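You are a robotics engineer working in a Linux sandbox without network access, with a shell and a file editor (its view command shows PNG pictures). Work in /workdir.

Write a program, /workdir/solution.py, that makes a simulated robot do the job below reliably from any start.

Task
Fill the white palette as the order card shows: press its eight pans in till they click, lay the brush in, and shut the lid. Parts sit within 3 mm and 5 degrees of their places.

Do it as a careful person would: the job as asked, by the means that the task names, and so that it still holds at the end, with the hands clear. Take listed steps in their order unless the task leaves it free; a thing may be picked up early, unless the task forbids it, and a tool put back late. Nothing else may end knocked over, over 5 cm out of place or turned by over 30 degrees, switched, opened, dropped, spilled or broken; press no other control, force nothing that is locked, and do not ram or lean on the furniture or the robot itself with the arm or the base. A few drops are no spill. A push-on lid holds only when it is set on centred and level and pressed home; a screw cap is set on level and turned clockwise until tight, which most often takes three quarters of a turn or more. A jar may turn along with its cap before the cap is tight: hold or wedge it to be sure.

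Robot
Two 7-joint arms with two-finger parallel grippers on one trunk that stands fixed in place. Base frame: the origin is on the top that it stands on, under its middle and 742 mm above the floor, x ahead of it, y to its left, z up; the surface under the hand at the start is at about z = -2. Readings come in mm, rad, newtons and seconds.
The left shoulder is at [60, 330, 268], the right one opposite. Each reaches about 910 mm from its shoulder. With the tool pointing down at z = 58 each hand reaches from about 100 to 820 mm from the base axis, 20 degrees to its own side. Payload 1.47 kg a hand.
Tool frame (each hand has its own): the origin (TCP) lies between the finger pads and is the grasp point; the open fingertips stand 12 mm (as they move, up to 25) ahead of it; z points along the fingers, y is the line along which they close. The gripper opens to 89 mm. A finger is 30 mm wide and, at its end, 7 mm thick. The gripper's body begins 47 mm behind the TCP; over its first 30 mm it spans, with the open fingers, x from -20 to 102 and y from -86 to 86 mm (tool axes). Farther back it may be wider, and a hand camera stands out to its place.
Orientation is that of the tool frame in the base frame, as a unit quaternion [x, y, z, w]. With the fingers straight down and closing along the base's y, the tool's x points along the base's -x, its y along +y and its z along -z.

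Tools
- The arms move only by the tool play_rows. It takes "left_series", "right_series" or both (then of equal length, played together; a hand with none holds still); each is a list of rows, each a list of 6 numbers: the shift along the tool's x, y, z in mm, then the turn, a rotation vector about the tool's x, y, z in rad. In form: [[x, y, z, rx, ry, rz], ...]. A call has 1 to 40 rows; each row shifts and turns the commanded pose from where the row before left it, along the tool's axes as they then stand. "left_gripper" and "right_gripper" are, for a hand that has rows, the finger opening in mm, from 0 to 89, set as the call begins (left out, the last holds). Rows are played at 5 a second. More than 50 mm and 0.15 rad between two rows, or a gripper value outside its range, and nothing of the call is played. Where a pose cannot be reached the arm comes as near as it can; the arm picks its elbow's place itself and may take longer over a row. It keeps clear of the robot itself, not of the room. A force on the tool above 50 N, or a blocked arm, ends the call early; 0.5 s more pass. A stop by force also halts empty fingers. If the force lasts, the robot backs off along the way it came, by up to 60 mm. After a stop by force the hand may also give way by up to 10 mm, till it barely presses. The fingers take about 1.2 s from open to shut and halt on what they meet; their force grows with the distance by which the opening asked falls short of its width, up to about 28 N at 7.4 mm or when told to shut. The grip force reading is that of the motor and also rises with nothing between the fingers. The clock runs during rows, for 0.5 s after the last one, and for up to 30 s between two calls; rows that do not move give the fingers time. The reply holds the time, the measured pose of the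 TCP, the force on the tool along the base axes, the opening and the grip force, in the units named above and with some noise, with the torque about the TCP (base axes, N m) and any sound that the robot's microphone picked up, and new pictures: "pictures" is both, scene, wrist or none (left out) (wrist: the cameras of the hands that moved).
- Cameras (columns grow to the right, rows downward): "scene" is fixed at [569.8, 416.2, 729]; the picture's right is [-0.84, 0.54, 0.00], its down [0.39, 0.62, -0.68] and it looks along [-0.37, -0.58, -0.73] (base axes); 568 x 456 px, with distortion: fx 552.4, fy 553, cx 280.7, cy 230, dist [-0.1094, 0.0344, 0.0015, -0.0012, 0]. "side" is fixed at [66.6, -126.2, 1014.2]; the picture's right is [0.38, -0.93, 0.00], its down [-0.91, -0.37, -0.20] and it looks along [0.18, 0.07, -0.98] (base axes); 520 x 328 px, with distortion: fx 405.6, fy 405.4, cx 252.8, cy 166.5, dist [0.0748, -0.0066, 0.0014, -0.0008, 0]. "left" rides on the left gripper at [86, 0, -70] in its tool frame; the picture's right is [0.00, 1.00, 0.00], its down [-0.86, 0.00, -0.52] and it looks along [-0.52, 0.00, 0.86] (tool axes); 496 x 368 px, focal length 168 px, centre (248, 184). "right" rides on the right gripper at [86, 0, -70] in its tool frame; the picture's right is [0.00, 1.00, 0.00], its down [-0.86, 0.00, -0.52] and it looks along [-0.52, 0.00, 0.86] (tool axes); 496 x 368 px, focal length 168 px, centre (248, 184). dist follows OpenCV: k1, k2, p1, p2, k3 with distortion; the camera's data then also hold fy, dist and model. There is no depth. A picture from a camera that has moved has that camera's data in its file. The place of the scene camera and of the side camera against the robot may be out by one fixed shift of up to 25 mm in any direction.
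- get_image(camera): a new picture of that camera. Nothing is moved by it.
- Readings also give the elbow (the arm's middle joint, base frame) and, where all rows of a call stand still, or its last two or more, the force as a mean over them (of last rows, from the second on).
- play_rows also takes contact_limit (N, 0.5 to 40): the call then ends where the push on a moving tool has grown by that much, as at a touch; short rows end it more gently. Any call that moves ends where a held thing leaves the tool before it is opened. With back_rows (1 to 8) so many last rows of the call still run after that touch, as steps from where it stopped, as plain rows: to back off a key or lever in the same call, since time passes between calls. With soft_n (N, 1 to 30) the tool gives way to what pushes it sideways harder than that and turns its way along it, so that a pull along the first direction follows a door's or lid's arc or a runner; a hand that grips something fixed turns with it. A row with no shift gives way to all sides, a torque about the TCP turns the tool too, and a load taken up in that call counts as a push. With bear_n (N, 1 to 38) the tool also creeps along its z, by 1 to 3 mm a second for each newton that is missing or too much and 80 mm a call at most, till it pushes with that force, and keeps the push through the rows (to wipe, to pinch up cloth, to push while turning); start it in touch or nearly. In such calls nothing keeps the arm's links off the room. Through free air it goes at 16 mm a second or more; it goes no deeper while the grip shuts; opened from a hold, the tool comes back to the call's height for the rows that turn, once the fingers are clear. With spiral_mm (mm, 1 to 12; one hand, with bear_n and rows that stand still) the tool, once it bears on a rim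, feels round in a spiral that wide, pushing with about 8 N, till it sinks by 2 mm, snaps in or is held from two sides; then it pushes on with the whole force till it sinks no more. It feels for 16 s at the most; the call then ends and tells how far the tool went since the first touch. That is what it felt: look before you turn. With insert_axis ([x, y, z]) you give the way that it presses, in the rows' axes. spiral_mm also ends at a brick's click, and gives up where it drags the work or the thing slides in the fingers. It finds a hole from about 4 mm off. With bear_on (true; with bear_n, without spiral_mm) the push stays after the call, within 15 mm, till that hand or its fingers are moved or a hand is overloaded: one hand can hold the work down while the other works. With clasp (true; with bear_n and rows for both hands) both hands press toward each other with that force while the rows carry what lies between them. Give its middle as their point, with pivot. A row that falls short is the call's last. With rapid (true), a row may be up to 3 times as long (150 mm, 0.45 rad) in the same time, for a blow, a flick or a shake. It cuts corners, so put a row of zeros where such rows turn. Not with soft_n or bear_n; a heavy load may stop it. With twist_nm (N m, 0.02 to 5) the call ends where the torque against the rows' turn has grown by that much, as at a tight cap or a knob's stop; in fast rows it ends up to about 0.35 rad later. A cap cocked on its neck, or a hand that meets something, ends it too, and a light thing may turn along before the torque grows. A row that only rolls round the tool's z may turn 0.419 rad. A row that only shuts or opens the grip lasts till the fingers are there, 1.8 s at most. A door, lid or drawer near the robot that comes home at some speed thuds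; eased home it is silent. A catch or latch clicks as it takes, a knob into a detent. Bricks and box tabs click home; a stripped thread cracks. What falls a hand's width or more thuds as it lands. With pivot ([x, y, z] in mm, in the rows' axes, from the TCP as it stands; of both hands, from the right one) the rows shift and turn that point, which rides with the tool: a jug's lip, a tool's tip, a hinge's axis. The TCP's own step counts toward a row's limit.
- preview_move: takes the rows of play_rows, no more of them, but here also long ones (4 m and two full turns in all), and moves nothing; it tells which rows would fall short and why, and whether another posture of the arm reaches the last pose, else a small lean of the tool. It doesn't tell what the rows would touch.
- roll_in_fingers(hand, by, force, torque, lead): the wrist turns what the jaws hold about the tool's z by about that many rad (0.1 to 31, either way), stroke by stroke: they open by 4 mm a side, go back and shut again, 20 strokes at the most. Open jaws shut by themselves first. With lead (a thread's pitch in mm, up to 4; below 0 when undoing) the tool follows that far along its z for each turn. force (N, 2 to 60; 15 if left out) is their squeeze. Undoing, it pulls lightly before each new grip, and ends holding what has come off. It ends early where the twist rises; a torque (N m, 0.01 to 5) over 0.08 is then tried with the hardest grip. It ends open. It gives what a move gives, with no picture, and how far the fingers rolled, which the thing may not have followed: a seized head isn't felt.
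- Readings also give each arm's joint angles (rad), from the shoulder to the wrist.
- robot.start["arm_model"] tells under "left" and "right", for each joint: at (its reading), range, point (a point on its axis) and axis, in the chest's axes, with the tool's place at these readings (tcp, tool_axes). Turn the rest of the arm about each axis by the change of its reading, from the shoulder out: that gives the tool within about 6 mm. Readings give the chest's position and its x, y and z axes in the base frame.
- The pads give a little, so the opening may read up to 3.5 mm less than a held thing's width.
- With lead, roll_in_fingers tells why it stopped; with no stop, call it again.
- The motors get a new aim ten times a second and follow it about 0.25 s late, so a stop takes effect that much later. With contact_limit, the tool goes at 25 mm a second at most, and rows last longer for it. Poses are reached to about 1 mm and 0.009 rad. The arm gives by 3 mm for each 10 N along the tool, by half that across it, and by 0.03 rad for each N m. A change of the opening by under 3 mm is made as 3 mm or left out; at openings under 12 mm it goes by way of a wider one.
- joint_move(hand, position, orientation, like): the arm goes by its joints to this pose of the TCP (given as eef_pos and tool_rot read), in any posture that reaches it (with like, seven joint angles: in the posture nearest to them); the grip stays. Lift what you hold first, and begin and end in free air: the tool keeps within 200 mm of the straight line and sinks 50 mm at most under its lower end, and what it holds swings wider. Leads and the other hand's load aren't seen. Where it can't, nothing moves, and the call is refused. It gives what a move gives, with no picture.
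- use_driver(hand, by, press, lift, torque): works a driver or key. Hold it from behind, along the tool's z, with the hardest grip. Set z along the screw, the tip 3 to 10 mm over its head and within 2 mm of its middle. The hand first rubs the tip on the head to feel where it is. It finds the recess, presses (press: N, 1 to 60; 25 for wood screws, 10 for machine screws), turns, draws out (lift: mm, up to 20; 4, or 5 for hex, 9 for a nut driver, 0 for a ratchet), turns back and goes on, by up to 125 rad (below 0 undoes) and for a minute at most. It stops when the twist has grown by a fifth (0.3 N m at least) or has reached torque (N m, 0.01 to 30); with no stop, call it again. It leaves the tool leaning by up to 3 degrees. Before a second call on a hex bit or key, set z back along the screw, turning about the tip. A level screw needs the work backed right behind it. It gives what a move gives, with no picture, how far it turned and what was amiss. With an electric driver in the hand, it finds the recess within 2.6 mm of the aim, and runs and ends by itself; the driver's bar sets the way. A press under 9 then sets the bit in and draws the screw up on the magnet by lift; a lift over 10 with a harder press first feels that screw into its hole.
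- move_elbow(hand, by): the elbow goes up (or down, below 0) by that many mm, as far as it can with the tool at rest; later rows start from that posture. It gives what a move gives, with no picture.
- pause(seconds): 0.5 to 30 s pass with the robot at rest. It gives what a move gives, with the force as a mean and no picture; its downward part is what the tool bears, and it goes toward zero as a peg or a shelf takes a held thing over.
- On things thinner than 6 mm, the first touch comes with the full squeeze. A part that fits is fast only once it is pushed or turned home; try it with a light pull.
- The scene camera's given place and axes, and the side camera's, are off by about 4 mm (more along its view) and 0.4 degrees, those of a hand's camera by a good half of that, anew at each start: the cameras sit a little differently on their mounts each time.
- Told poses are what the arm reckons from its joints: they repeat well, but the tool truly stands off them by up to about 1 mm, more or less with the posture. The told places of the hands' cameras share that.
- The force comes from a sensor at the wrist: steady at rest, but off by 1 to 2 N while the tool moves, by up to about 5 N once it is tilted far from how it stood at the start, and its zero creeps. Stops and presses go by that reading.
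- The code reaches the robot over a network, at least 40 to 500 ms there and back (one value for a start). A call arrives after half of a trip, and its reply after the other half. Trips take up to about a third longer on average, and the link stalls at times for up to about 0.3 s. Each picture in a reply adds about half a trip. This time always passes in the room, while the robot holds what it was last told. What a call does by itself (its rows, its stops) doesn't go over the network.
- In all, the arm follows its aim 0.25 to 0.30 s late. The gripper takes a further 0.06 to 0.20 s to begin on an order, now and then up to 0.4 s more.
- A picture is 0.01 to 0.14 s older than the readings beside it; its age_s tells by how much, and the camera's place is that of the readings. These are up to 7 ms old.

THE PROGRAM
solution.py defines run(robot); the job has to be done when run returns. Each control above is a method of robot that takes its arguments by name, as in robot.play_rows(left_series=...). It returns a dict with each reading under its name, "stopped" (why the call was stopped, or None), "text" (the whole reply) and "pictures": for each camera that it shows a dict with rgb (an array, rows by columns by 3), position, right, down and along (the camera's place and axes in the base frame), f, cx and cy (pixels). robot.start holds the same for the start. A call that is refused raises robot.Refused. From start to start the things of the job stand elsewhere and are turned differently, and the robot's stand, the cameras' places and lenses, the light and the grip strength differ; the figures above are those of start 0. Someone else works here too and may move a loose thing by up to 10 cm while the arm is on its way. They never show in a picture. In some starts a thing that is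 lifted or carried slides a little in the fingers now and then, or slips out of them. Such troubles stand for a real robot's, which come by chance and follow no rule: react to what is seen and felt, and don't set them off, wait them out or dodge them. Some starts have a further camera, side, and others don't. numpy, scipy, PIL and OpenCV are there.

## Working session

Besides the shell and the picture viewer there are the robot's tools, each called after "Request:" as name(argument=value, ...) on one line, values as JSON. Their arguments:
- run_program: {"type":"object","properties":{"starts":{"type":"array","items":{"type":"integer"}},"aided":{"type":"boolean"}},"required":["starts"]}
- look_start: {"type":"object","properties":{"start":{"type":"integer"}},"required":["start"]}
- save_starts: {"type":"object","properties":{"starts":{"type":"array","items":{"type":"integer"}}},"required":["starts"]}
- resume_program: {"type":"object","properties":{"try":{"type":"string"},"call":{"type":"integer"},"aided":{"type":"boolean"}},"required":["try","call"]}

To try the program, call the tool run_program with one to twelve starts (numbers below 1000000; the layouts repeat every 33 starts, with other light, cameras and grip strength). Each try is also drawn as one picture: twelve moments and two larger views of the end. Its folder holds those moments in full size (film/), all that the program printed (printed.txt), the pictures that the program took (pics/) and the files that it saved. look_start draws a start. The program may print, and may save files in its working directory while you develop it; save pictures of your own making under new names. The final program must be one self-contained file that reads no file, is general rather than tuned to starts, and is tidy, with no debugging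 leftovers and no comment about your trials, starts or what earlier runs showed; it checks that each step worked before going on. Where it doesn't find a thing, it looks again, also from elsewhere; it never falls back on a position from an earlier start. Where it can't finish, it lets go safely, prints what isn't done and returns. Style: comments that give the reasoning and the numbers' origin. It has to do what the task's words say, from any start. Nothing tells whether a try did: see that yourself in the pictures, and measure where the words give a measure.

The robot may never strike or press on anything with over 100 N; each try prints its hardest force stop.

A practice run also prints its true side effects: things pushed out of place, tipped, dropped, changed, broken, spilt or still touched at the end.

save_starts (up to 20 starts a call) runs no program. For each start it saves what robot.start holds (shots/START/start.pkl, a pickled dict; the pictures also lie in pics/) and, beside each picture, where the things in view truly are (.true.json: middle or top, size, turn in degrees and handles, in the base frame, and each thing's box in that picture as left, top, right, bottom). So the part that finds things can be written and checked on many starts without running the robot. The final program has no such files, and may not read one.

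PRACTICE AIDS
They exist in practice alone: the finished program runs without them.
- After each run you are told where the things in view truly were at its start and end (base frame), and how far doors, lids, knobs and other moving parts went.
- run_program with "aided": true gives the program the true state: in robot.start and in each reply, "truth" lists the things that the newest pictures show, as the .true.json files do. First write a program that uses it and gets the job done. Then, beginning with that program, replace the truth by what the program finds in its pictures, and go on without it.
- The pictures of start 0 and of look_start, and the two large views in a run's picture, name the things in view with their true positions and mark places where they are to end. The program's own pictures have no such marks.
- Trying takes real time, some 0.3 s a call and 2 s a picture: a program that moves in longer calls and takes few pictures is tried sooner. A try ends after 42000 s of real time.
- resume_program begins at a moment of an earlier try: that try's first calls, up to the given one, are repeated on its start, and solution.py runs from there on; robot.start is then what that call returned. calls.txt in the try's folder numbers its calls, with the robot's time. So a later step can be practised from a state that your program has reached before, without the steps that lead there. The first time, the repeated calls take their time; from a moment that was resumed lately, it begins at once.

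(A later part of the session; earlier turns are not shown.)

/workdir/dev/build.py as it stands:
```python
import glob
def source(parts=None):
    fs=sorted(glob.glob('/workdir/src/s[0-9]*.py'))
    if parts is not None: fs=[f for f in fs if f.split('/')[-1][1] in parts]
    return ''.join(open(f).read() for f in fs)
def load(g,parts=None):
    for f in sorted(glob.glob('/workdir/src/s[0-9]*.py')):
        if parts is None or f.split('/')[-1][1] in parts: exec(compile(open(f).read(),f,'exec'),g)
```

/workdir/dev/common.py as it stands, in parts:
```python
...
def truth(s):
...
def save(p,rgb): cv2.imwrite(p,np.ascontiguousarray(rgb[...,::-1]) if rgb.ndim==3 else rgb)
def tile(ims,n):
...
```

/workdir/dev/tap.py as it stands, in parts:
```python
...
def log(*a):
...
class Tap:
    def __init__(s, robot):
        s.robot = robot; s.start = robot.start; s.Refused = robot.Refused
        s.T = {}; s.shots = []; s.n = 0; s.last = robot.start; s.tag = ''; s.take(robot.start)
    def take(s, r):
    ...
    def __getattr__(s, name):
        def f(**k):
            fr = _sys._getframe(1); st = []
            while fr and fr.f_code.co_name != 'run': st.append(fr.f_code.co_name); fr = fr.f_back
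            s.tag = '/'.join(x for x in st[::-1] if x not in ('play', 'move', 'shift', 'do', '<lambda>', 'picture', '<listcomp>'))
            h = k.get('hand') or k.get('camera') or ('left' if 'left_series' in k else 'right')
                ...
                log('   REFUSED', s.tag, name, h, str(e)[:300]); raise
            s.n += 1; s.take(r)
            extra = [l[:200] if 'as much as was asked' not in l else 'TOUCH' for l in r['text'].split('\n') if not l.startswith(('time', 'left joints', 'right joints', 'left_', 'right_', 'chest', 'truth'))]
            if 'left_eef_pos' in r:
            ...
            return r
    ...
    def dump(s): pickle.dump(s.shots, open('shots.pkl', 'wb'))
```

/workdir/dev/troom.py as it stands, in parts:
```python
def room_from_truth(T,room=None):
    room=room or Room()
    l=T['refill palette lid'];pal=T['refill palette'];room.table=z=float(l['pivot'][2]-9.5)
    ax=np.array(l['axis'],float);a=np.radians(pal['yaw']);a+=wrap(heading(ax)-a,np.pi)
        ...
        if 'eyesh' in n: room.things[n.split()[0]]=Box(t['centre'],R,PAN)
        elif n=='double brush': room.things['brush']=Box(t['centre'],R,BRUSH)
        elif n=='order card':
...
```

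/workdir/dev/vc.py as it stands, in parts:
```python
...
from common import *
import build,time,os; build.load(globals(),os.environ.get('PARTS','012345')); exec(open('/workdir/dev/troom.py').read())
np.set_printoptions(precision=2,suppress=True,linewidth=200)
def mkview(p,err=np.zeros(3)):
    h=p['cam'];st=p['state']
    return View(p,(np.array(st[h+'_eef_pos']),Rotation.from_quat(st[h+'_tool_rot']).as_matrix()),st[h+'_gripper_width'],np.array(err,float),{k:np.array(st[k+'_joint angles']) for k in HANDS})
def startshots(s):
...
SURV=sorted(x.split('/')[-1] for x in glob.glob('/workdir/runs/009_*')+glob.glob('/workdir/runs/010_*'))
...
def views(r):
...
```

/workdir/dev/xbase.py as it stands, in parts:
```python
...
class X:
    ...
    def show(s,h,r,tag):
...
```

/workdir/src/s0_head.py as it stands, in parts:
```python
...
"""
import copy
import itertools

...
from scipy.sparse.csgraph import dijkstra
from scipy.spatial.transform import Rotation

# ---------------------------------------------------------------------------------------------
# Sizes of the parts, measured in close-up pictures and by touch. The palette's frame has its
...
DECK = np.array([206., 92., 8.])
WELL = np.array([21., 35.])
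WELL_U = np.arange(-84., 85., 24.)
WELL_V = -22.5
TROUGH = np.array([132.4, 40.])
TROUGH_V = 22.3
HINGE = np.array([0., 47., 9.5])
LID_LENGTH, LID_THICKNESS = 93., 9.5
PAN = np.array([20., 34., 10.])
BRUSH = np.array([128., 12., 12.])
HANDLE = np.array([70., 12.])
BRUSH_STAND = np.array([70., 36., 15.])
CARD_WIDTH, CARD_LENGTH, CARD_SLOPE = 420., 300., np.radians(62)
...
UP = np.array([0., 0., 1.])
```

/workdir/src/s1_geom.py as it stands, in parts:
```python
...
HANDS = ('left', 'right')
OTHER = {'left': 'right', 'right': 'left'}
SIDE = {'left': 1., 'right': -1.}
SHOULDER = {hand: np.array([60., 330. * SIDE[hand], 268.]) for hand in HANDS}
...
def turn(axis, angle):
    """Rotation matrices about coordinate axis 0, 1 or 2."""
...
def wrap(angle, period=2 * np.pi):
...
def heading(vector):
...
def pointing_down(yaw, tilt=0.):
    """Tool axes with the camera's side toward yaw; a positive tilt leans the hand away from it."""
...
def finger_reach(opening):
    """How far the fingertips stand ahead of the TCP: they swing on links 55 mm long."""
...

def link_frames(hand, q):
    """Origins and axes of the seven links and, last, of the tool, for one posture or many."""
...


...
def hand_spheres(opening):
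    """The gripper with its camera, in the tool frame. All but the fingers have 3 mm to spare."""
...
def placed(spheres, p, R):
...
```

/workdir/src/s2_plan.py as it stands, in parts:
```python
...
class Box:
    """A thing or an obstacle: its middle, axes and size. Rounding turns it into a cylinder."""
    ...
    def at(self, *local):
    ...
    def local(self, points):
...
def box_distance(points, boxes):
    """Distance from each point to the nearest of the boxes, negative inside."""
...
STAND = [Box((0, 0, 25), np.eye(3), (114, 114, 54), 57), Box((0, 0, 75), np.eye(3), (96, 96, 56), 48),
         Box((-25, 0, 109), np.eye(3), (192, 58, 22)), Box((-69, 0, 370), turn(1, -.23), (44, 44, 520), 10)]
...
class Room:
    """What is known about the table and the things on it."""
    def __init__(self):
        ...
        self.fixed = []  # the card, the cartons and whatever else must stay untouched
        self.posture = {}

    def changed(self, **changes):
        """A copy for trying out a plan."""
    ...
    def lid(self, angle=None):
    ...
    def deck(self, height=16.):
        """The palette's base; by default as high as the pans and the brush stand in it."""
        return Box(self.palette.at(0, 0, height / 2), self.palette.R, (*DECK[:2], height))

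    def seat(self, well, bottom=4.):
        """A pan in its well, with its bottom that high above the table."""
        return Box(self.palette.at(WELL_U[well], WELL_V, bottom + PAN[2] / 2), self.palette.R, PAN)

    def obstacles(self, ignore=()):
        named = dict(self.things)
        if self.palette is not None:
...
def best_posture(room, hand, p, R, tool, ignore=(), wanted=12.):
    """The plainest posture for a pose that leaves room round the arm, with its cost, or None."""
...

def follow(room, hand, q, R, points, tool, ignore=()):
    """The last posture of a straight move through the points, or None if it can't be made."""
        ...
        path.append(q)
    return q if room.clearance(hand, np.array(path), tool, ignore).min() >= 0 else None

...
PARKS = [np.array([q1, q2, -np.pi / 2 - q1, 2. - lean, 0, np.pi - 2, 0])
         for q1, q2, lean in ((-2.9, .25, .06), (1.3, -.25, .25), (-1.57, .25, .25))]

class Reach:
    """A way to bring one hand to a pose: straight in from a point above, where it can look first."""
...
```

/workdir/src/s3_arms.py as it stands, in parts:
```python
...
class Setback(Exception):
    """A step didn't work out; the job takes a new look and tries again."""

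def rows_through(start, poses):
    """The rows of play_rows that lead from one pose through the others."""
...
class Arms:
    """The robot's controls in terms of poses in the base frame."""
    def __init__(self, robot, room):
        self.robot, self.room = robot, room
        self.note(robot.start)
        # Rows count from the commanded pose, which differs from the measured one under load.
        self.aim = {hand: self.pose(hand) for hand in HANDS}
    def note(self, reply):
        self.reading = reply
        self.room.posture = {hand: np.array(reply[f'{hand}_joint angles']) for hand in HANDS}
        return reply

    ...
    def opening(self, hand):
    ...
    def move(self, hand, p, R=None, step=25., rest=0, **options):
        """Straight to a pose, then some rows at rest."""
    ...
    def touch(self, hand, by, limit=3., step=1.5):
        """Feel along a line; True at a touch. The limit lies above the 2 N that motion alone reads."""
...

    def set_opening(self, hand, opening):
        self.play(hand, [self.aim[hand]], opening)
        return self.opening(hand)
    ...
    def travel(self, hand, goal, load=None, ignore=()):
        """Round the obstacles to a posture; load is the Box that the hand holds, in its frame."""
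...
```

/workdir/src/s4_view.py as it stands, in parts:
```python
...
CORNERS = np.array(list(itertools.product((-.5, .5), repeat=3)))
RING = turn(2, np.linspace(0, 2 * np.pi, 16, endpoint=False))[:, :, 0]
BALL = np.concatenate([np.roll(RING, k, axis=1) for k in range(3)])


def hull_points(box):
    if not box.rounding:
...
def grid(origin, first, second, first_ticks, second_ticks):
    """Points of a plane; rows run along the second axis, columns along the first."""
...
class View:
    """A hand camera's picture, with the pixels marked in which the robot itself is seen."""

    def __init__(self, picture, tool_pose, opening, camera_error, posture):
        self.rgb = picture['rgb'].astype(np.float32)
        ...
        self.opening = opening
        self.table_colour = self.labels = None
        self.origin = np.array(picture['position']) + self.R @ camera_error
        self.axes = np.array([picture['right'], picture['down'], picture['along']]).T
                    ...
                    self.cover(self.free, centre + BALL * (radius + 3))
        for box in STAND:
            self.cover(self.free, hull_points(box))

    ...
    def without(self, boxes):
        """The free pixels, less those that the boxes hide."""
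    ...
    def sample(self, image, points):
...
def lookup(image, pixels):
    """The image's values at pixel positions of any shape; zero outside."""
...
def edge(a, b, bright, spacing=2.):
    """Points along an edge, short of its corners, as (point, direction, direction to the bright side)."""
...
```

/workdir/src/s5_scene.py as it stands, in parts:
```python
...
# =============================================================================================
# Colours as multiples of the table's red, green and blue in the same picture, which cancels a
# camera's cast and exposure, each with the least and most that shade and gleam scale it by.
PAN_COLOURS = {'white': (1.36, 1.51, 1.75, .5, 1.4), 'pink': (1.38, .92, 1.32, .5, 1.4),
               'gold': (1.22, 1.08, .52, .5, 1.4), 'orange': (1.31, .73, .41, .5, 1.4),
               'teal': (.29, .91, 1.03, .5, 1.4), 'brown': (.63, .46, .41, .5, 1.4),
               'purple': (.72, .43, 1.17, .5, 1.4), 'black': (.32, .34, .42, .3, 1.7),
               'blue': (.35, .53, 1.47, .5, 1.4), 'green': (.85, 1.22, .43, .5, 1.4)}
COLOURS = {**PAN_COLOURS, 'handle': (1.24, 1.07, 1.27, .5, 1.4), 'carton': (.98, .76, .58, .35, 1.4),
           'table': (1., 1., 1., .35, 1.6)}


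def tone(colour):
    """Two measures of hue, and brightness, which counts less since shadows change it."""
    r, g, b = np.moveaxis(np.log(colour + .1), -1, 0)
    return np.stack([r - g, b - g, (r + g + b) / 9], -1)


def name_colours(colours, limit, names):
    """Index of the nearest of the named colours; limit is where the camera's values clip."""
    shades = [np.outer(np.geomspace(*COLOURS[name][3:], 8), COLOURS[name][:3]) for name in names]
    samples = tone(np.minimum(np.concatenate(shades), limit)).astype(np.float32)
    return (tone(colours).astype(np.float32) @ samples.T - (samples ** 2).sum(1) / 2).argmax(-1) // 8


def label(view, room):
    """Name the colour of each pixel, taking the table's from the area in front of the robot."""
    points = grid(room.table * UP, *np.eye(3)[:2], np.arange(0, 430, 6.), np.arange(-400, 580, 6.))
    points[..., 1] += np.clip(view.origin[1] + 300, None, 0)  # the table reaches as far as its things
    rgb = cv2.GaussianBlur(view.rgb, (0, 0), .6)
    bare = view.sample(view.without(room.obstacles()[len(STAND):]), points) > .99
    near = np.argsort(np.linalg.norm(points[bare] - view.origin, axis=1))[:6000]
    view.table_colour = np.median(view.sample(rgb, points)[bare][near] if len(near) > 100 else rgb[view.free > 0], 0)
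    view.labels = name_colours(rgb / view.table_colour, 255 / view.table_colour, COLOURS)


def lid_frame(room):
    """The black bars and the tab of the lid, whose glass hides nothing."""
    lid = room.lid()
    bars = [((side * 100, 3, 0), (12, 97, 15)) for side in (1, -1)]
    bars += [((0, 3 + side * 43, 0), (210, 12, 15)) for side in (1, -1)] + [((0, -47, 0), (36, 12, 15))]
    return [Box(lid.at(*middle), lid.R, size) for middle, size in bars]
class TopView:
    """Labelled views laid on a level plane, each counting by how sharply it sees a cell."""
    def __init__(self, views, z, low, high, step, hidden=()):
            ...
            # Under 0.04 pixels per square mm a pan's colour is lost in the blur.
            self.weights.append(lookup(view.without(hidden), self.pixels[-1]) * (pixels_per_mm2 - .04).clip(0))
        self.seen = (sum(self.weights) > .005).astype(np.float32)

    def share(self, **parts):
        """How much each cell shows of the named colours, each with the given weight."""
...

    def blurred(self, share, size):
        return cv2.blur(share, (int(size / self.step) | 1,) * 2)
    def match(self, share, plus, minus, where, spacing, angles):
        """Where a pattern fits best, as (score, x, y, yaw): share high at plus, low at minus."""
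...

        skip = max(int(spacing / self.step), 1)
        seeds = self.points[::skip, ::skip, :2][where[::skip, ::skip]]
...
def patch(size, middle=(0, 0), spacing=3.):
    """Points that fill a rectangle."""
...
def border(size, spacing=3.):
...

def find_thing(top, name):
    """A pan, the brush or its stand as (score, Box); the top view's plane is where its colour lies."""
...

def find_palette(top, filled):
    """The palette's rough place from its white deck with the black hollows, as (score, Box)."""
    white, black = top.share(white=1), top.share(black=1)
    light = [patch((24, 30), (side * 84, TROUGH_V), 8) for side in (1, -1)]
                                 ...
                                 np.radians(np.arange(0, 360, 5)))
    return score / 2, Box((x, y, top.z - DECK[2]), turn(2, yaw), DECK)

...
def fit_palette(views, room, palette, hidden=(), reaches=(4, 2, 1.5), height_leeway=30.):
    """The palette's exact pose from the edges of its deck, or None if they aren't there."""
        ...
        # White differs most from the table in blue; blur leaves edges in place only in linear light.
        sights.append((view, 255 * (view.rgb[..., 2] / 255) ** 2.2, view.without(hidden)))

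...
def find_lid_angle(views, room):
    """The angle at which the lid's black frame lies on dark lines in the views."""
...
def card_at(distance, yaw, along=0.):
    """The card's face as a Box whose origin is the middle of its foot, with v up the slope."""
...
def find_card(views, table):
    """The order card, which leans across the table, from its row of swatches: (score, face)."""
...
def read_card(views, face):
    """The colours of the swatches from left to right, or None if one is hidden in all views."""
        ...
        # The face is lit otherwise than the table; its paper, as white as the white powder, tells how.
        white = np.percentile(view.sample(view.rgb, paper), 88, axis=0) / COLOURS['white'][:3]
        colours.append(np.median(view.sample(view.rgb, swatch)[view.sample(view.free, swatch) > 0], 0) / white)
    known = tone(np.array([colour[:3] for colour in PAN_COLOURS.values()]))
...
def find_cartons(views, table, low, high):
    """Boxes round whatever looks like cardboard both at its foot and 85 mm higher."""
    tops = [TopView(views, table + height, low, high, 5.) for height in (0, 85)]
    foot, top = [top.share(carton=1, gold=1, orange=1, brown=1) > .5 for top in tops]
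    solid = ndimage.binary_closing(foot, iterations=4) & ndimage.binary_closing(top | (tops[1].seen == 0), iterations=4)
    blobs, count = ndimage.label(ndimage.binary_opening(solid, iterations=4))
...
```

```bash
cd /workdir; python - <<'E'
import re
p='src/s4_view.py';s=open(p).read()
s=s.replace("""BALL = np.concatenate([np.roll(RING, k, axis=1) for k in range(3)])
""","""BALL = np.concatenate([np.roll(RING, k, axis=1) for k in range(3)])
# The arms stand on flat grey plates, which are in nobody's way but would pass for black powder.
PLATES = [Box((60, 330 * side, -4), np.eye(3), (154, 124, 8)) for side in (1, -1)]
""")
s=s.replace("self.table_colour = self.labels = None","self.tones = self.labels = None")
s=s.replace("for box in STAND:\n","for box in STAND + PLATES:\n")
open(p,'w').write(s)
p='src/s5_scene.py';s=open(p).read()
a=s.index("# Colours as multiples");b=s.index("def lid_frame")
s=s[:a]+'''# Colours as multiples of the table's red, green and blue in the same picture, which cancels a
# camera's cast and exposure, each with the least and most that shade and light scale it by.
PAN_COLOURS = {'white': (1.36, 1.51, 1.75, .5, 1.4), 'pink': (1.38, .92, 1.32, .5, 1.4),
               'gold': (1.22, 1.08, .52, .5, 1.4), 'orange': (1.31, .73, .41, .5, 1.4),
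               'teal': (.29, .91, 1.03, .5, 1.4), 'brown': (.63, .46, .41, .5, 1.4),
               'purple': (.72, .43, 1.17, .5, 1.4), 'black': (.32, .34, .42, .3, 1.5),
               'blue': (.35, .53, 1.47, .5, 1.4), 'green': (.85, 1.22, .43, .5, 1.4)}
COLOURS = {**PAN_COLOURS, 'handle': (1.24, 1.07, 1.27, .5, 1.4), 'table': (1., 1., 1., .35, 1.6)}
WHITE = np.array(COLOURS['white'][:3])
GAMMA = 2.2


def tone(colour):
    """Two measures of hue, and brightness, which counts less since shadows change it."""
    r, g, b = np.moveaxis(np.log(colour + .1), -1, 0)
    return np.stack([r - g, b - g, (r + g + b) / 9], -1)


def table_colour(view, room, known=None):
    """The bare table's colour in a view: midway between the arms, or once that is known, near the hand."""
    middle, half = ((250, 0), 150) if known is None else (view.p[:2], 1.1 * view.origin[2])
    ticks = np.linspace(-half, half, 70)
    points = grid(np.r_[middle, room.table], *np.eye(3)[:2], ticks, ticks)
    bare = view.sample(view.without(room.obstacles()[len(STAND):]), points) > .99
    colours = view.sample(cv2.blur(view.rgb, (3, 3)), points)[bare]
    if known is not None:
        colours = colours[np.linalg.norm(tone(colours / known)[:, :2], axis=1) < .1]
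    return np.median(colours, 0) if len(colours) > 100 or known is None else known


def label(view, table):
    """Give each pixel the nearest of the named colours; table is the table's colour in this view."""
    shades = np.concatenate([np.outer(np.geomspace(*colour[3:], 8), colour[:3]) for colour in COLOURS.values()])
    # Sheen adds a little white light to a colour, and the camera clips what is brighter than 255.
    light = shades ** GAMMA
    shades = np.stack([shades, (light + .05 * light.mean(1, keepdims=True) * WHITE ** GAMMA) ** (1 / GAMMA)], 1)
    samples = tone(np.minimum(shades.reshape(-1, 3), 255 / table)).astype(np.float32)
    view.tones = tone(cv2.GaussianBlur(view.rgb, (0, 0), .6) / table).astype(np.float32)
    view.labels = (view.tones @ samples.T - (samples ** 2).sum(1) / 2).argmax(-1) // 16


'''+s[b:]
s=s.replace("""            self.weights.append(lookup(view.without(hidden), self.pixels[-1]) * (pixels_per_mm2 - .04).clip(0))
""","""            free = lookup(view.without(hidden), self.pixels[-1]) > .99
            self.weights.append(free * (pixels_per_mm2 - .04).clip(0))
""")
a=s.index("    def share(self");b=s.index("    def blurred")
s=s[:a]+'''    def mean(self, images):
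        total = sum(weight * lookup(image, pixels) for image, pixels, weight in zip(images, self.pixels, self.weights))
        return self.seen * total / (sum(self.weights) + 1e-9)

    def share(self, **parts):
        """How much each cell shows of the named colours, each with the given weight."""
        value = np.array([parts.get(name, 0) for name in COLOURS], np.float32)
        return self.mean([value[view.labels] for view in self.views])

    def sees(self, box):
        """The share of a thing's place that is in view."""
        points = box.p[:2] + patch(box.size) @ box.R[:2, :2].T
        return lookup(self.seen, (points - self.low) / self.step).mean()

'''+s[b:]
a=s.index("def find_thing");b=s.index("def find_palette")
s=s[:a]+'''def find_thing(top, name, near=None, within=25.):
    """A pan, the brush or its stand as (score, Box); the top view's plane is where its colour lies."""
    if name == 'brush':
        share, face, size, sink = top.share(handle=1, pink=.8), HANDLE - [0, 1], BRUSH, 3
    elif name == 'stand':
        share, face, size, sink = top.share(black=1), BRUSH_STAND[:2], BRUSH_STAND, 2
    else:
        # The powder leaves a metal rim of 1 mm, where pink pales to the colour of the brush's handle.
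        share, face, size, sink = top.share(**{name: 1}, handle=.3 * (name == 'pink')), PAN[:2] - 2, PAN, 4
    where = (top.blurred(share, face.min()) > .3) & (top.blurred(share, 2 * face.max()) < .6)
    if near is not None:
        where &= np.linalg.norm(top.points[..., :2] - near.p[:2], axis=2) < within
    outside = np.r_[border(face + 3), border(face + 7)]
    score, x, y, yaw = top.match(share, patch(face - 2), outside, where, 4, np.radians(np.arange(0, 180, 12)))
    if near is not None:
        yaw = near.yaw + wrap(yaw - near.yaw, np.pi)
    return score, Box((x, y, top.z - sink), turn(2, yaw), size)


'''+s[b:]
s=s.replace("255 * (view.rgb[..., 2] / 255) ** 2.2","255 * (view.rgb[..., 2] / 255) ** GAMMA").replace("/ COLOURS['white'][:3]\n","/ WHITE\n")
s=s.replace("""    foot, top = [top.share(carton=1, gold=1, orange=1, brown=1) > .5 for top in tops]
""","""    brown = [(view.tones @ [1, -1, 0] > .2).astype(np.float32) for view in views]  # cardboard has 0.45, the table 0
    foot, top = [top.mean(brown) > .5 for top in tops]
""")
open(p,'w').write(s)
E
cat > dev/t_survey.py <<'E'
exec(open('/workdir/dev/vc.py').read())
LOW,HIGH=(-70,-800),(560,720);ims=[]
for r in (sys.argv[1:] or SURV[2:]):
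    t0=time.time();S,V=views(r);TR=room_from_truth(S[-1]['truth']);T=S[-1]['truth'];room=Room()
    SV=[(p,v) for p,v in zip(S,V) if p['n']>0 and v.p[0]>50];V=[v for p,v in SV];K={}
    for p,v in SV:
        if p['cam'] not in K and abs(v.R[0,2])<.3: K[p['cam']]=table_colour(v,room)
    for p,v in SV: label(v,table_colour(v,room,K[p['cam']]))
    t1=time.time();sc,pal=find_palette(TopView(V,room.table+8,LOW,HIGH,3.),set());pal=fit_palette(V,room,pal)
    if pal is None: print(r,'no palette',sc);continue
    room.palette=pal;room.table=pal.p[2];room.lid_angle=find_lid_angle(V,room);t2=time.time()
    cs,face=find_card([v for v in V if v.R[0,2]>.3],room.table);t3=time.time();c=T['order card'];cR=turn(2,np.radians(c['yaw']))
    print(r,'pal %.2f'%sc,pal.p-TR.palette.p,'%.1f'%np.degrees(wrap(pal.yaw-TR.palette.yaw)),'lid %.0f'%np.degrees(room.lid_angle),'card %.2f'%cs,(face.p-(c['centre']-96.5*cR[:,1]))[:2].round(0),'%.0f'%(np.degrees(heading(face.R[:,0]))-c['yaw']),''.join(x[:2] for x in read_card(V,face)))
    room.fixed=[Box(face.at(0,150,-75),face.R,(420,300,150))];room.fixed+=find_cartons(V,room.table,(250,-900),(720,900))
    top=TopView(V,room.table+9,LOW,HIGH,1.5,[room.deck(),*lid_frame(room),*room.fixed]);o=[]
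    for n in [*PAN_COLOURS,'brush','stand']:
        s,b=find_thing(top,n);t=TR.things.get(n) or (Box(T['brush stand']['centre'],turn(2,np.radians(T['brush stand']['yaw'])),PAN) if 'brush stand' in T else b)
        o.append('%s %.2f %.0f/%.0f'%(n[:3],s,np.linalg.norm((b.p-t.p)[:2]),abs(np.degrees(wrap(b.yaw-t.yaw,np.pi)))));room.things[n]=b
    print('    ',' '.join(o))
    im=sum(top.share(**{n:1})[...,None]*np.minimum(np.array(c[:3])*[174,151,118],255) for n,c in COLOURS.items()).astype(np.uint8)
    for B,col in((room.fixed[1:],(255,0,0)),(TR.fixed,(0,0,255))):
        for b in B: cv2.polylines(im,[((np.array([b.at(*(b.size*c))[:2] for c in CORNERS[[0,2,6,4]]])-LOW)/1.5).astype(np.int32)],True,col,2)
    ims.append(cv2.resize(im,None,fx=.6,fy=.6,interpolation=cv2.INTER_AREA))
save('/workdir/tmp/a.png',tile(ims,8))
E
python dev/t_survey.py
```

```text
010_start101 pal 0.87 [-0.47 -0.69  0.78] -0.1 lid 127 card 1.71 [-1.  2.] -1 whpigoortebrpubl
     whi 0.67 382/60 pin 0.84 1/1 gol 0.79 2/1 ora 0.65 0/0 tea 0.86 0/1 bro 0.73 1/1 pur 0.62 1/1 bla 0.64 807/39 blu 0.76 1/1 gre 0.68 1/0 bru 0.69 0/0 sta 0.61 7/1
010_start104 no palette 0.38430625
010_start108 pal 0.72 [ 0.79 -2.08 -3.11] 0.4 lid 122 card 1.02 [-3. -2.] 1 whpigoortebrpubl
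     whi 0.72 1/0 pin 0.65 1/2 gol 0.63 3/2 ora 0.66 2/4 tea 0.80 1/1 bro 0.81 2/1 pur 0.73 3/6 bla 0.66 983/86 blu 0.73 1/1 gre 0.78 3/2 bru 0.67 1/0 sta 0.67 1/1
010_start110 pal 0.82 [ 0.14 -0.53 -0.26] 0.1 lid 126 card 1.56 [ 1. -3.] 1 whpigoortebrpubl
     whi 0.80 1/1 pin 0.66 1/4 gol 0.66 1/1 ora 0.69 0/4 tea 0.74 1/3 bro 0.60 1/3 pur 0.79 1/1 bla 0.61 656/29 blu 0.70 1/0 gre 0.00 251/80 bru 0.59 3/3 sta 0.69 2/1
010_start115 pal 0.63 [-0.66  1.7  -0.  ] 0.1 lid 124 card 1.75 [-3.  3.] -1 whpigoortebrpubl
     whi 0.67 706/11 pin 0.81 0/0 gol 0.60 1/2 ora 0.77 1/0 tea 0.83 1/0 bro 0.69 3/0 pur 0.72 1/1 bla 0.74 0/0 blu 0.80 1/1 gre 0.81 0/1 bru 0.72 2/0 sta 0.59 8/0
010_start127 pal 0.55 [-1.09  0.78  1.17] -0.1 lid 127 card 1.60 [-2. -1.] 0 whpigoortebrpubl
     whi 0.72 908/27 pin 0.80 1/1 gol 0.66 0/0 ora 0.51 1/3 tea 0.79 1/1 bro 0.82 1/0 pur 0.65 1/0 bla 0.66 244/49 blu 0.82 1/0 gre 0.65 0/0 bru 0.78 1/0 sta 0.57 1/2
010_start131 pal 0.69 [-0.24  0.55 -0.76] 0.2 lid 126 card 1.02 [0. 2.] -1 whpigoortebrpubl
     whi 0.75 285/83 pin 0.75 0/1 gol 0.64 1/1 ora 0.56 4/2 tea 0.78 1/2 bro 0.61 975/79 pur 0.77 1/1 bla 0.75 1/1 blu 0.85 1/3 gre 0.57 1/1 bru 0.78 0/0 sta 0.62 3/2
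010_start152 pal 0.44 [ 0.58  0.39 -0.12] 0.1 lid 128 card 1.24 [-1. -1.] 0 whpigoortebrpubl
     whi 0.72 377/85 pin 0.66 1/1 gol 0.45 3/2 ora 0.72 1/1 tea 0.70 1/0 bro 0.78 0/1 pur 0.53 1/4 bla 0.54 569/30 blu 0.78 0/0 gre 0.76 2/2 bru 0.70 1/0 sta 0.59 1/0
```

View /workdir/tmp/a.png

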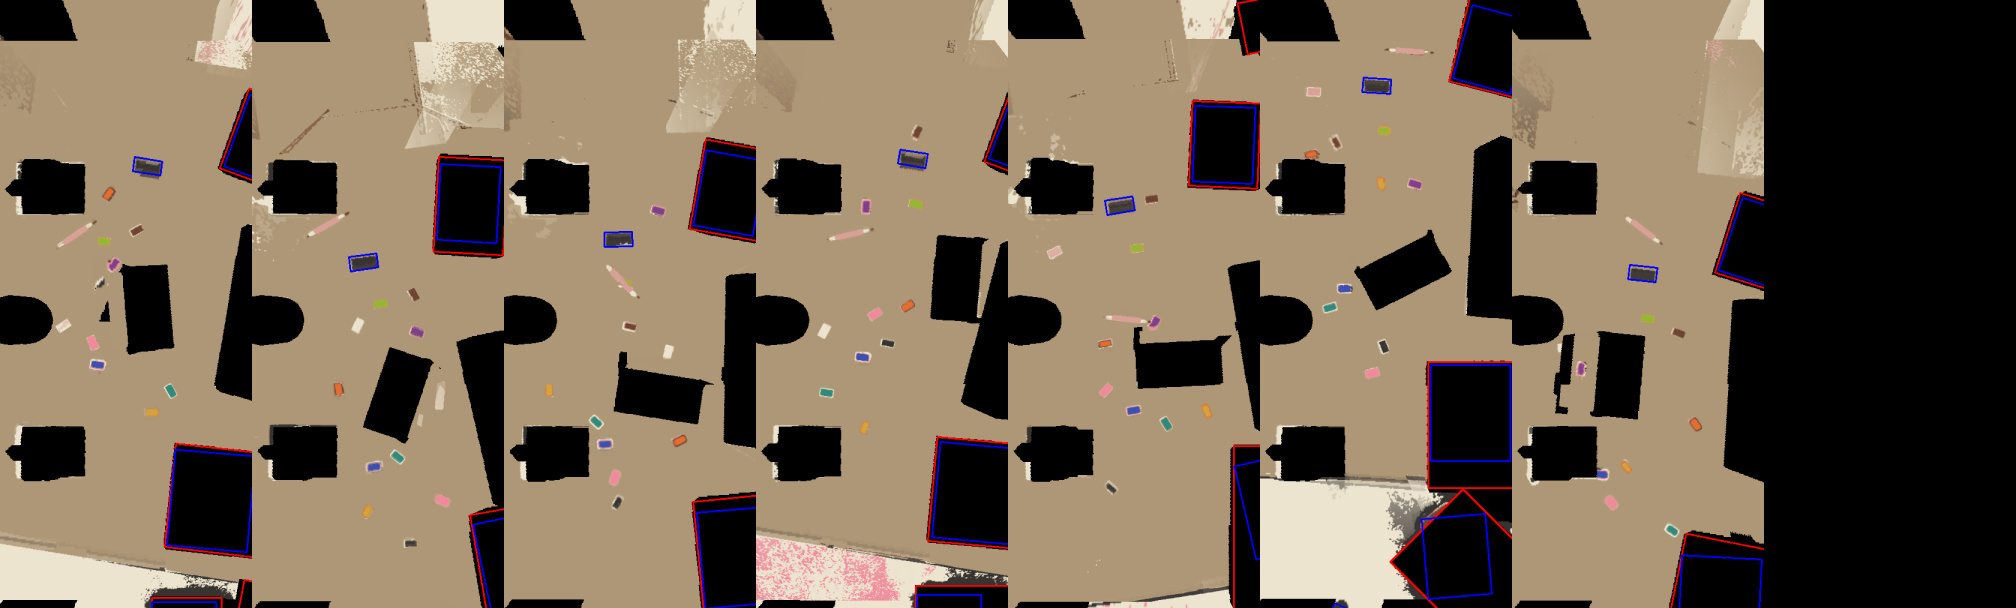

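```bash
cd /workdir; python - <<'E'
p='src/s4_view.py';s=open(p).read()
s=s.replace("Box((60, 330 * side, -4), np.eye(3), (154, 124, 8))","Box((50, 330 * side, -4), np.eye(3), (176, 126, 8))")
open(p,'w').write(s)
p='src/s5_scene.py';s=open(p).read()
s=s.replace("'handle': (1.24, 1.07, 1.27, .5, 1.4)","'handle': (1.24, 1.07, 1.27, .5, 1.25)")
a=s.index("    def sees(self");b=s.index("        skip = max(")
s=s[:a]+'''    def sees(self, box):
        """The share of a thing's place that is in view."""
        points = box.p[:2] + patch(box.size) @ box.R[:2, :2].T
        return lookup(self.seen, (points - self.low) / self.step).mean()

    def hide(self, box, margin=2.):
        self.seen[(abs(box.local(self.points))[..., :2] < box.size[:2] / 2 + margin).all(2)] = 0

    def blurred(self, share, size):
        return cv2.blur(share, (int(size / self.step) | 1,) * 2)

    def match(self, pattern, where, spacing, angles):
        """Where a pattern, a list of (image, points), gathers the highest values: (score, x, y, yaw)."""
        pattern = [(np.dstack([image, self.seen]), points) for image, points in pattern]

        def score(trials):
            R, total = turn(2, trials[:, 2])[:, :2, :2].astype(np.float32), 0
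            for image, points in pattern:
                cells = (trials[:, None, :2] - self.low + points @ R.transpose(0, 2, 1)) / self.step
                value, seen = lookup(image, cells).mean(1).T
                # What is partly hidden earns less, but what speaks against it counts nearly in full.
                total = total + np.minimum(2 * value / (seen + 1), 1.25 * value / (seen + .25))
            return total

'''+s[b:]
a=s.index("        # The powder leaves");b=s.index("    if near is not None:\n        yaw")
s=s[:a]+'''        # The powder leaves a metal rim of 1 mm. Pale pink and warm white come close to the handle's colour.
        share = top.share(**{name: 1}, handle=.5 * (name in ('pink', 'white')))
        face, size, sink = PAN[:2] - 2, PAN, 4
    where = (top.blurred(share, face.min()) > .3) & (top.blurred(share, 2 * face.max()) < .6)
    if near is not None:
        where &= np.linalg.norm(top.points[..., :2] - near.p[:2], axis=2) < within
    pattern = [(share, patch(face - 2)), (-share, np.r_[border(face + 3), border(face + 7)]),
               (.5 * (top.share(table=1) - top.seen), border(face + 24, 6))]
    score, x, y, yaw = top.match(pattern, where, 4, np.radians(np.arange(0, 180, 12)))
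'''+s[b:]
a=s.index("    white, black = top.share");b=s.index("    return score / 2")
s=s[:a]+'''    # In blue the deck is 1.75 times as bright as the table, and the hollows are darker still.
    shade = top.mean([(view.tones @ np.float32([-1 / 3, 2 / 3, 3]) * 2 - .2).clip(-1, 1) for view in top.views])
    light = [patch((24, 30), (side * 84, TROUGH_V), 8) for side in (1, -1)]
    light += [patch((196, 0), (0, v), 8) for v in (-43, -1.5)] + [patch((0, 30), (u, WELL_V), 8) for u in (-99, 99)]
    dark = [patch(WELL - 8, (u, WELL_V), 10) for well, u in enumerate(WELL_U) if well not in filled]
    dark += [patch(TROUGH - 8, (0, TROUGH_V), 10)]
    where = np.minimum(top.blurred(np.float32(shade > .4), 100), top.blurred(np.float32(shade < -.4), 100)) > .03
    score, x, y, yaw = top.match([(shade, np.concatenate(light)), (-shade, np.concatenate(dark))], where, 6,
                                 np.radians(np.arange(0, 360, 5)))
'''+s[b:]
open(p,'w').write(s)
p='dev/t_survey.py';s=open(p).read()
s=s.replace("[*PAN_COLOURS,'brush','stand']","['brush','stand',*PAN_COLOURS]").replace("room.things[n]=b\n","room.things[n]=b\n        if n in('brush','stand') and s>.4: top.hide(b)\n")
open(p,'w').write(s)
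E
python dev/t_survey.py
```

```text
010_start101 pal 0.90 [-0.47 -0.69  0.78] -0.1 lid 127 card 1.71 [-1.  2.] -1 whpigoortebrpubl
     bru 0.68 0/1 sta 0.61 7/1 whi 0.78 1/0 pin 0.81 1/1 gol 0.79 2/1 ora 0.65 0/1 tea 0.86 0/1 bro 0.73 1/1 pur 0.62 1/1 bla 0.35 5/18 blu 0.76 1/1 gre 0.68 1/0
010_start104 no palette 0.19485888
010_start108 pal 0.85 [ 0.8  -2.09 -3.13] 0.4 lid 122 card 1.02 [-3. -2.] 1 whpigoortebrpubl
     bru 0.63 1/0 sta 0.67 1/1 whi 0.72 1/0 pin 0.58 2/3 gol 0.63 3/2 ora 0.66 2/3 tea 0.80 1/1 bro 0.81 2/1 pur 0.73 3/6 bla 0.57 3/1 blu 0.73 1/1 gre 0.77 3/1
010_start110 pal 0.87 [ 0.14 -0.53 -0.27] 0.1 lid 126 card 1.56 [ 1. -3.] 1 whpigoortebrpubl
     bru 0.54 3/4 sta 0.69 2/1 whi 0.80 1/1 pin 0.58 1/4 gol 0.66 1/1 ora 0.69 0/4 tea 0.74 1/3 bro 0.60 1/3 pur 0.79 1/1 bla 0.61 0/1 blu 0.70 1/0 gre 0.00 251/80
010_start115 pal 0.91 [-0.66  1.7  -0.  ] 0.1 lid 124 card 1.75 [-3.  3.] -1 whpigoortebrpubl
     bru 0.70 2/0 sta 0.59 8/0 whi 0.69 2/1 pin 0.79 0/0 gol 0.60 1/2 ora 0.77 1/0 tea 0.83 2/0 bro 0.69 3/0 pur 0.72 1/1 bla 0.74 0/0 blu 0.80 1/1 gre 0.81 0/1
010_start127 pal 0.81 [-1.09  0.78  1.17] -0.1 lid 127 card 1.60 [-2. -1.] 0 whpigoortebrpubl
     bru 0.75 1/0 sta 0.57 2/2 whi 0.62 3/5 pin 0.79 1/1 gol 0.66 0/0 ora 0.51 1/3 tea 0.79 1/1 bro 0.82 1/0 pur 0.65 2/7 bla 0.48 2/0 blu 0.82 1/0 gre 0.65 0/0
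010_start131 pal 0.87 [-0.24  0.55 -0.76] 0.2 lid 126 card 1.02 [0. 2.] -1 whpigoortebrpubl
     bru 0.77 0/0 sta 0.62 3/2 whi 0.59 1/5 pin 0.69 0/1 gol 0.64 1/1 ora 0.56 3/0 tea 0.78 1/2 bro 0.53 1/1 pur 0.77 1/1 bla 0.75 1/1 blu 0.85 1/3 gre 0.57 1/1
010_start152 pal 0.69 [ 0.58  0.39 -0.12] 0.1 lid 128 card 1.24 [-1. -1.] 0 whpigoortebrpubl
     bru 0.67 1/1 sta 0.59 1/0 whi 0.45 9/70 pin 0.58 2/1 gol 0.45 3/2 ora 0.72 1/1 tea 0.70 1/0 bro 0.78 0/1 pur 0.53 1/4 bla 0.00 392/27 blu 0.72 1/1 gre 0.76 2/2
```

```bash
cd /workdir; python - <<'E'
p='src/s0_head.py';s=open(p).read()
s=s.replace("LID_LENGTH, LID_THICKNESS = 93., 9.5\n","LID_LENGTH, LID_THICKNESS = 93., 9.5\nLID_OPEN = np.radians(126)\n").replace("import copy\n","import collections\nimport copy\n")
open(p,'w').write(s)

p='src/s2_plan.py';s=open(p).read()
s=s.replace('''        """A pan in its well, with its bottom that high above the table."""
''','''        """A pan in its well, or for None the brush in its trough, with its bottom that high."""
        if well is None:
            return Box(self.palette.at(0, TROUGH_V, bottom + BRUSH[2] / 2), self.palette.R, BRUSH)
''')
s=s.replace('''    def obstacles(self, ignore=()):
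''','''    def over_deck(self, point):
        return (abs(self.palette.local(point))[:2] < DECK[:2] / 2 + 3).all()

    def obstacles(self, ignore=()):
''')
s=s.replace("def follow(room, hand, q, R, points, tool, ignore=()):","def follow(room, hand, q, R, points, tool, ignore=(), least=0.):")
s=s.replace("np.array(path), tool, ignore).min() >= 0 else","np.array(path[1:]), tool, ignore).min() >= least else")
a=s.index("class Reach:")
s=s[:a]+'''def parks(room, hand):
    """The parks for an arm, beginning with the one that it is in, if any."""
    return sorted(PARKS, key=lambda park: abs(park - room.posture[hand]).max() > .3)


class Reach:
    """A way to bring one hand to a pose: straight in from a point above, where it can look first."""

    def __init__(self, hand, p, R, opening, back, posture, cost, other):
        self.hand, self.p, self.R, self.opening = hand, p, R, opening
        self.back, self.posture = back, posture  # from the pose to that point, and the joints there
        self.cost, self.other = cost, other  # other is the idle arm's park


def plan_reach(room, hand, p, R, opening, ignore=(), back=40.):
    """How a hand can get to a pose with the other arm parked; None if it can't."""
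    tool, ignore, other = hand_spheres(opening), ('table', *ignore), OTHER[hand]
    if (box_distance(placed(tool, p, R), room.obstacles(ignore)) < tool[:, 3]).any():
        return None
    best = None
    for rank, park in enumerate(parks(room, other)):
        extra = .3 if rank else .15 * (abs(park - room.posture[other]).max() > .3)
        if best is not None and best.cost < extra + .1:
            break
        trial = room.changed(posture={**room.posture, other: park})
        found = best_posture(trial, hand, p, R, tool, ignore)
        if found is None or (best is not None and best.cost <= found[1] + extra):
            continue
        for far, way in itertools.product((back, .6 * back), (-R[:, 2], UP)):
            q = follow(trial, hand, found[0], R, p + np.outer([.25, .5, .75, 1], far * way), tool, ignore)
            if q is not None:
                best = Reach(hand, p, R, opening, far * way, q, found[1] + extra + .5 * (far < back), park)
                break
    return best


class Grip:
    """How a hand holds a thing.

    quarter counts quarter turns about the vertical, and shift moves the thing along the pads.
    A final grip is one in which it goes into the palette: the fingertips then stay 3 mm above
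    its bottom, since a pan sinks 2.5 mm into its well before it meets the catch.
    """

    def __init__(self, quarter, tilt, shift, final):
        self.quarter, self.tilt, self.shift, self.final = quarter, tilt, shift, final
        self.tip_gap = 3. if final else 1.5

    def width(self, thing):
        return thing.size[1 - self.quarter % 2]

    def pose(self, thing):
        yaw = thing.yaw + self.quarter * np.pi / 2
        R, width = pointing_down(yaw, self.tilt), self.width(thing)
        # Tilted fingers hold with their low corner, so that part of the pad goes to the middle.
        p = thing.p - self.shift * turn(2, yaw)[:, 0] - R @ [-10 * np.sin(2 * self.tilt), 0, finger_reach(width) - 4]
        p[2] = thing.p[2] - thing.size[2] / 2 + self.tip_gap - low_corner(R, width)[2]
        return p, R


Option = collections.namedtuple('Option', 'cost grip reach')
NO_OPTION = Option(np.inf, None, None)


def cheapest(options):
    return min(options, key=lambda option: option.cost, default=NO_OPTION)


def press_pose(room, well, grip):
    """Where the shut fingers press a pan that was set in with that grip."""
    seat = room.seat(well, 5.5)
    p, R = grip.pose(seat)
    top = seat.at(0, 0, PAN[2] / 2) - low_corner(R, 0)
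    return (top if grip.tilt else np.r_[p[:2], top[2]]), R


def plan_places(room, well, hands=HANDS):
    """The ways to set a pan into its well, or the brush into its trough."""
    seat, options = room.seat(well, 5.5), []
    for hand, quarter, tilt in itertools.product(hands, (0, 2), (0, .25, -.25)):
        # The fingers are 10 mm wider than a pan and would land on its neighbour, so they stand out
        # toward an empty well. Tilted ones clear both neighbours.
        sides = [] if tilt or well is None else [side for side in (1, -1) if well + side not in room.filled]
        for side in sides or [0]:
            grip = Grip(quarter, tilt, 4 * side * (quarter - 1), True)
            reach = plan_reach(room, hand, *grip.pose(seat), grip.width(seat) + 7, ('deck',))
            if reach and (well is None or plan_reach(room, hand, *press_pose(room, well, grip), 0, ('deck',))):
                options.append(Option(reach.cost + 2 * abs(tilt), grip, reach))
    return options


def plan_pick(room, name, hand, grip):
    """The way to take a thing in one grip, with the fingers as wide as its neighbours allow."""
    thing = room.things[name]
    ignore = (name, 'deck') if room.over_deck(thing.p) else (name,)
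    for extra, play in ((0, 14), (.7, 8)):
        reach = plan_reach(room, hand, *grip.pose(thing), grip.width(thing) + play, ignore)
        if reach is not None:
            tried = room.failed[name, hand, grip.quarter, grip.tilt]
            return Option(reach.cost + extra + 1.5 * tried, grip, reach)
    return NO_OPTION


def plan_final_pick(room, name, places):
    """The best way to take a thing so that it can go straight on to one of the places."""
    best, tried = NO_OPTION, set()
    for place in sorted(places, key=lambda option: option.cost):
        hand, tilt, shift = hold = place.reach.hand, place.grip.tilt, place.grip.shift
        if hold in tried or place.cost > best.cost - .1:
            continue
        tried.add(hold)
        pick = cheapest(plan_pick(room, name, hand, Grip(quarter, tilt, shift, True)) for quarter in (0, 2))
        best = cheapest([best, pick._replace(cost=pick.cost + place.cost)])
    return best


def plan_any_pick(room, name, limit):
    """The best way to take a thing anyhow, for less than limit."""
    quarters, shifts = ((0, 2), (0, 22, -22)) if name == 'brush' else (range(4), (0,))
    best = NO_OPTION
    for tilt, shift, quarter, hand in itertools.product((0, .25, -.25, .45, -.45, .65, -.62, .8), shifts, quarters, HANDS):
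        extra = 2 * abs(tilt) + abs(shift) / 20
        if extra + .1 < min(limit, best.cost):
            pick = plan_pick(room, name, hand, Grip(quarter, tilt, shift, False))
            best = cheapest([best, pick._replace(cost=pick.cost + extra)])
    return best


def lies_flat(room, name):
    """False for a thing on the palette, and for a brush that may lean on something."""
    thing = room.things[name]
    if name != 'brush':
        return not room.over_deck(thing.p)
    axis = np.linspace(thing.at(-62, 0, 0), thing.at(62, 0, 0), 20)
    return box_distance(axis, room.obstacles((name,))[len(STAND):]).min() > 2


def plan_fetch(room, name, well):
    """The best next step toward putting a thing in, as (Option, angle for the lid).

    A grip that isn't final means laying the thing aside and taking it anew, which costs 1.2;
    swinging the lid out of the way or back costs 1.
    """
    bare = room.changed()
    del bare.things[name]
    open_angle = LID_OPEN if room.lid_angle < LID_OPEN - .12 else room.lid_angle
    open_places = plan_places(bare.changed(lid_angle=open_angle), well)
    best, best_angle = NO_OPTION, room.lid_angle
    for angle in [room.lid_angle] + [a for a in (open_angle, 1.75, 1.4, 1.05, .8) if abs(a - room.lid_angle) > .1]:
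        swing = float(angle != room.lid_angle)
        if swing + cheapest(open_places).cost >= best.cost:
            break
        trial = room.changed(lid_angle=angle)
        places = open_places if angle == open_angle else plan_places(bare.changed(lid_angle=angle), well)
        pick = plan_final_pick(trial, name, places) if lies_flat(room, name) else NO_OPTION
        later = 1.2 + min(cheapest(places).cost, cheapest(open_places).cost + 1)
        aside = plan_any_pick(trial, name, min(pick.cost, best.cost - swing) - later)
        pick = cheapest([pick, aside._replace(cost=aside.cost + later)])
        if pick.cost + swing < best.cost:
            best, best_angle = pick._replace(cost=pick.cost + swing), angle
    return best, best_angle


def plan_aside(room, hand, name, well, grip, held):
    """A free spot for the thing in the hand, from which it can be taken in a final grip."""
    # Whichever way the table stands, it covers this area between the arms.
    spots = np.array([(x, y, room.table + held.size[2] / 2) for x in range(150, 401, 15) for y in range(-270, 271, 15)])
    space = np.minimum(*(box_distance(spots + height * UP, room.obstacles()) for height in (0, 70)))
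    space -= held.size.max() / 2
    merit = space.clip(None, 75) - .04 * np.linalg.norm(spots - held.p, axis=1) - 1e3 * (space < 15)
    after = room.changed(lid_angle=max(room.lid_angle, LID_OPEN - .03))
    places, best = plan_places(after, well), NO_OPTION
    while merit.max() > -500 and best.cost > cheapest(places).cost + .6:
        spot = spots[merit.argmax()]
        merit[np.linalg.norm(spots - spot, axis=1) < 60] = -1e3
        for spin in np.radians([0, 45, -45, 90, -90, 135, -135, 180]):
            after.things[name] = thing = Box(spot, turn(2, held.yaw + spin), held.size)
            reach = plan_reach(room, hand, *grip.pose(thing), grip.width(thing) + 10)
            if reach is not None and reach.cost < best.cost:
                onward = min(plan_final_pick(after, name, places).cost, 20)
                best = cheapest([best, Option(reach.cost + onward + .05 * abs(spin), grip, reach)])
    return best


def lid_push(room, angle, closing, u, R):
    """The TCP of shut fingers that push the lid at that angle, 14 mm in from its free edge."""
    F, v = room.palette.R @ turn(0, -angle), room.palette.R[:, 1]
    rim = room.palette.at(u, *HINGE[1:]) + F @ [0, -LID_LENGTH - 2, LID_THICKNESS * closing]
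    # They push the edge with their side, except where the lid's top faces up at them.
    tip = rim + 14 * (F[:, 1] if closing and F[:, 2] @ R[:, 2] < 0 else R[:, 2])
    tip += (1 if closing else -1) * (abs(v @ R[:, :2]) @ [15, 8]) * v
    return tip - R[:, 2] * finger_reach(0) + 15 * abs(R[2, 0]) * UP


def plan_lid(room, target):
    """How to push the lid along its arc to an angle, as (Reach, u), or None."""
    sense = np.sign(target - room.lid_angle)
    angles = np.linspace(room.lid_angle, target, 5)
    choices = itertools.product((0, .3, -.3), (0, 45, -45, 92, -92), (.17, .1), range(4), HANDS)
    best, least = None, np.inf
    for tilt, u, run_up, quarter, hand in choices:
        extra = 2 * abs(tilt) + abs(u) / 120 + .5 * (run_up < .17)
        if extra + .1 >= least:
            continue
        R = pointing_down(room.palette.yaw + quarter * np.pi / 2, tilt)
        reach = plan_reach(room, hand, lid_push(room, angles[0] - sense * run_up, sense < 0, u, R), R, 0)
        if reach is None or reach.cost + extra >= least:
            continue
        q, trial = reach.posture, room.changed(posture={**room.posture, OTHER[hand]: reach.other})
        for angle in angles:
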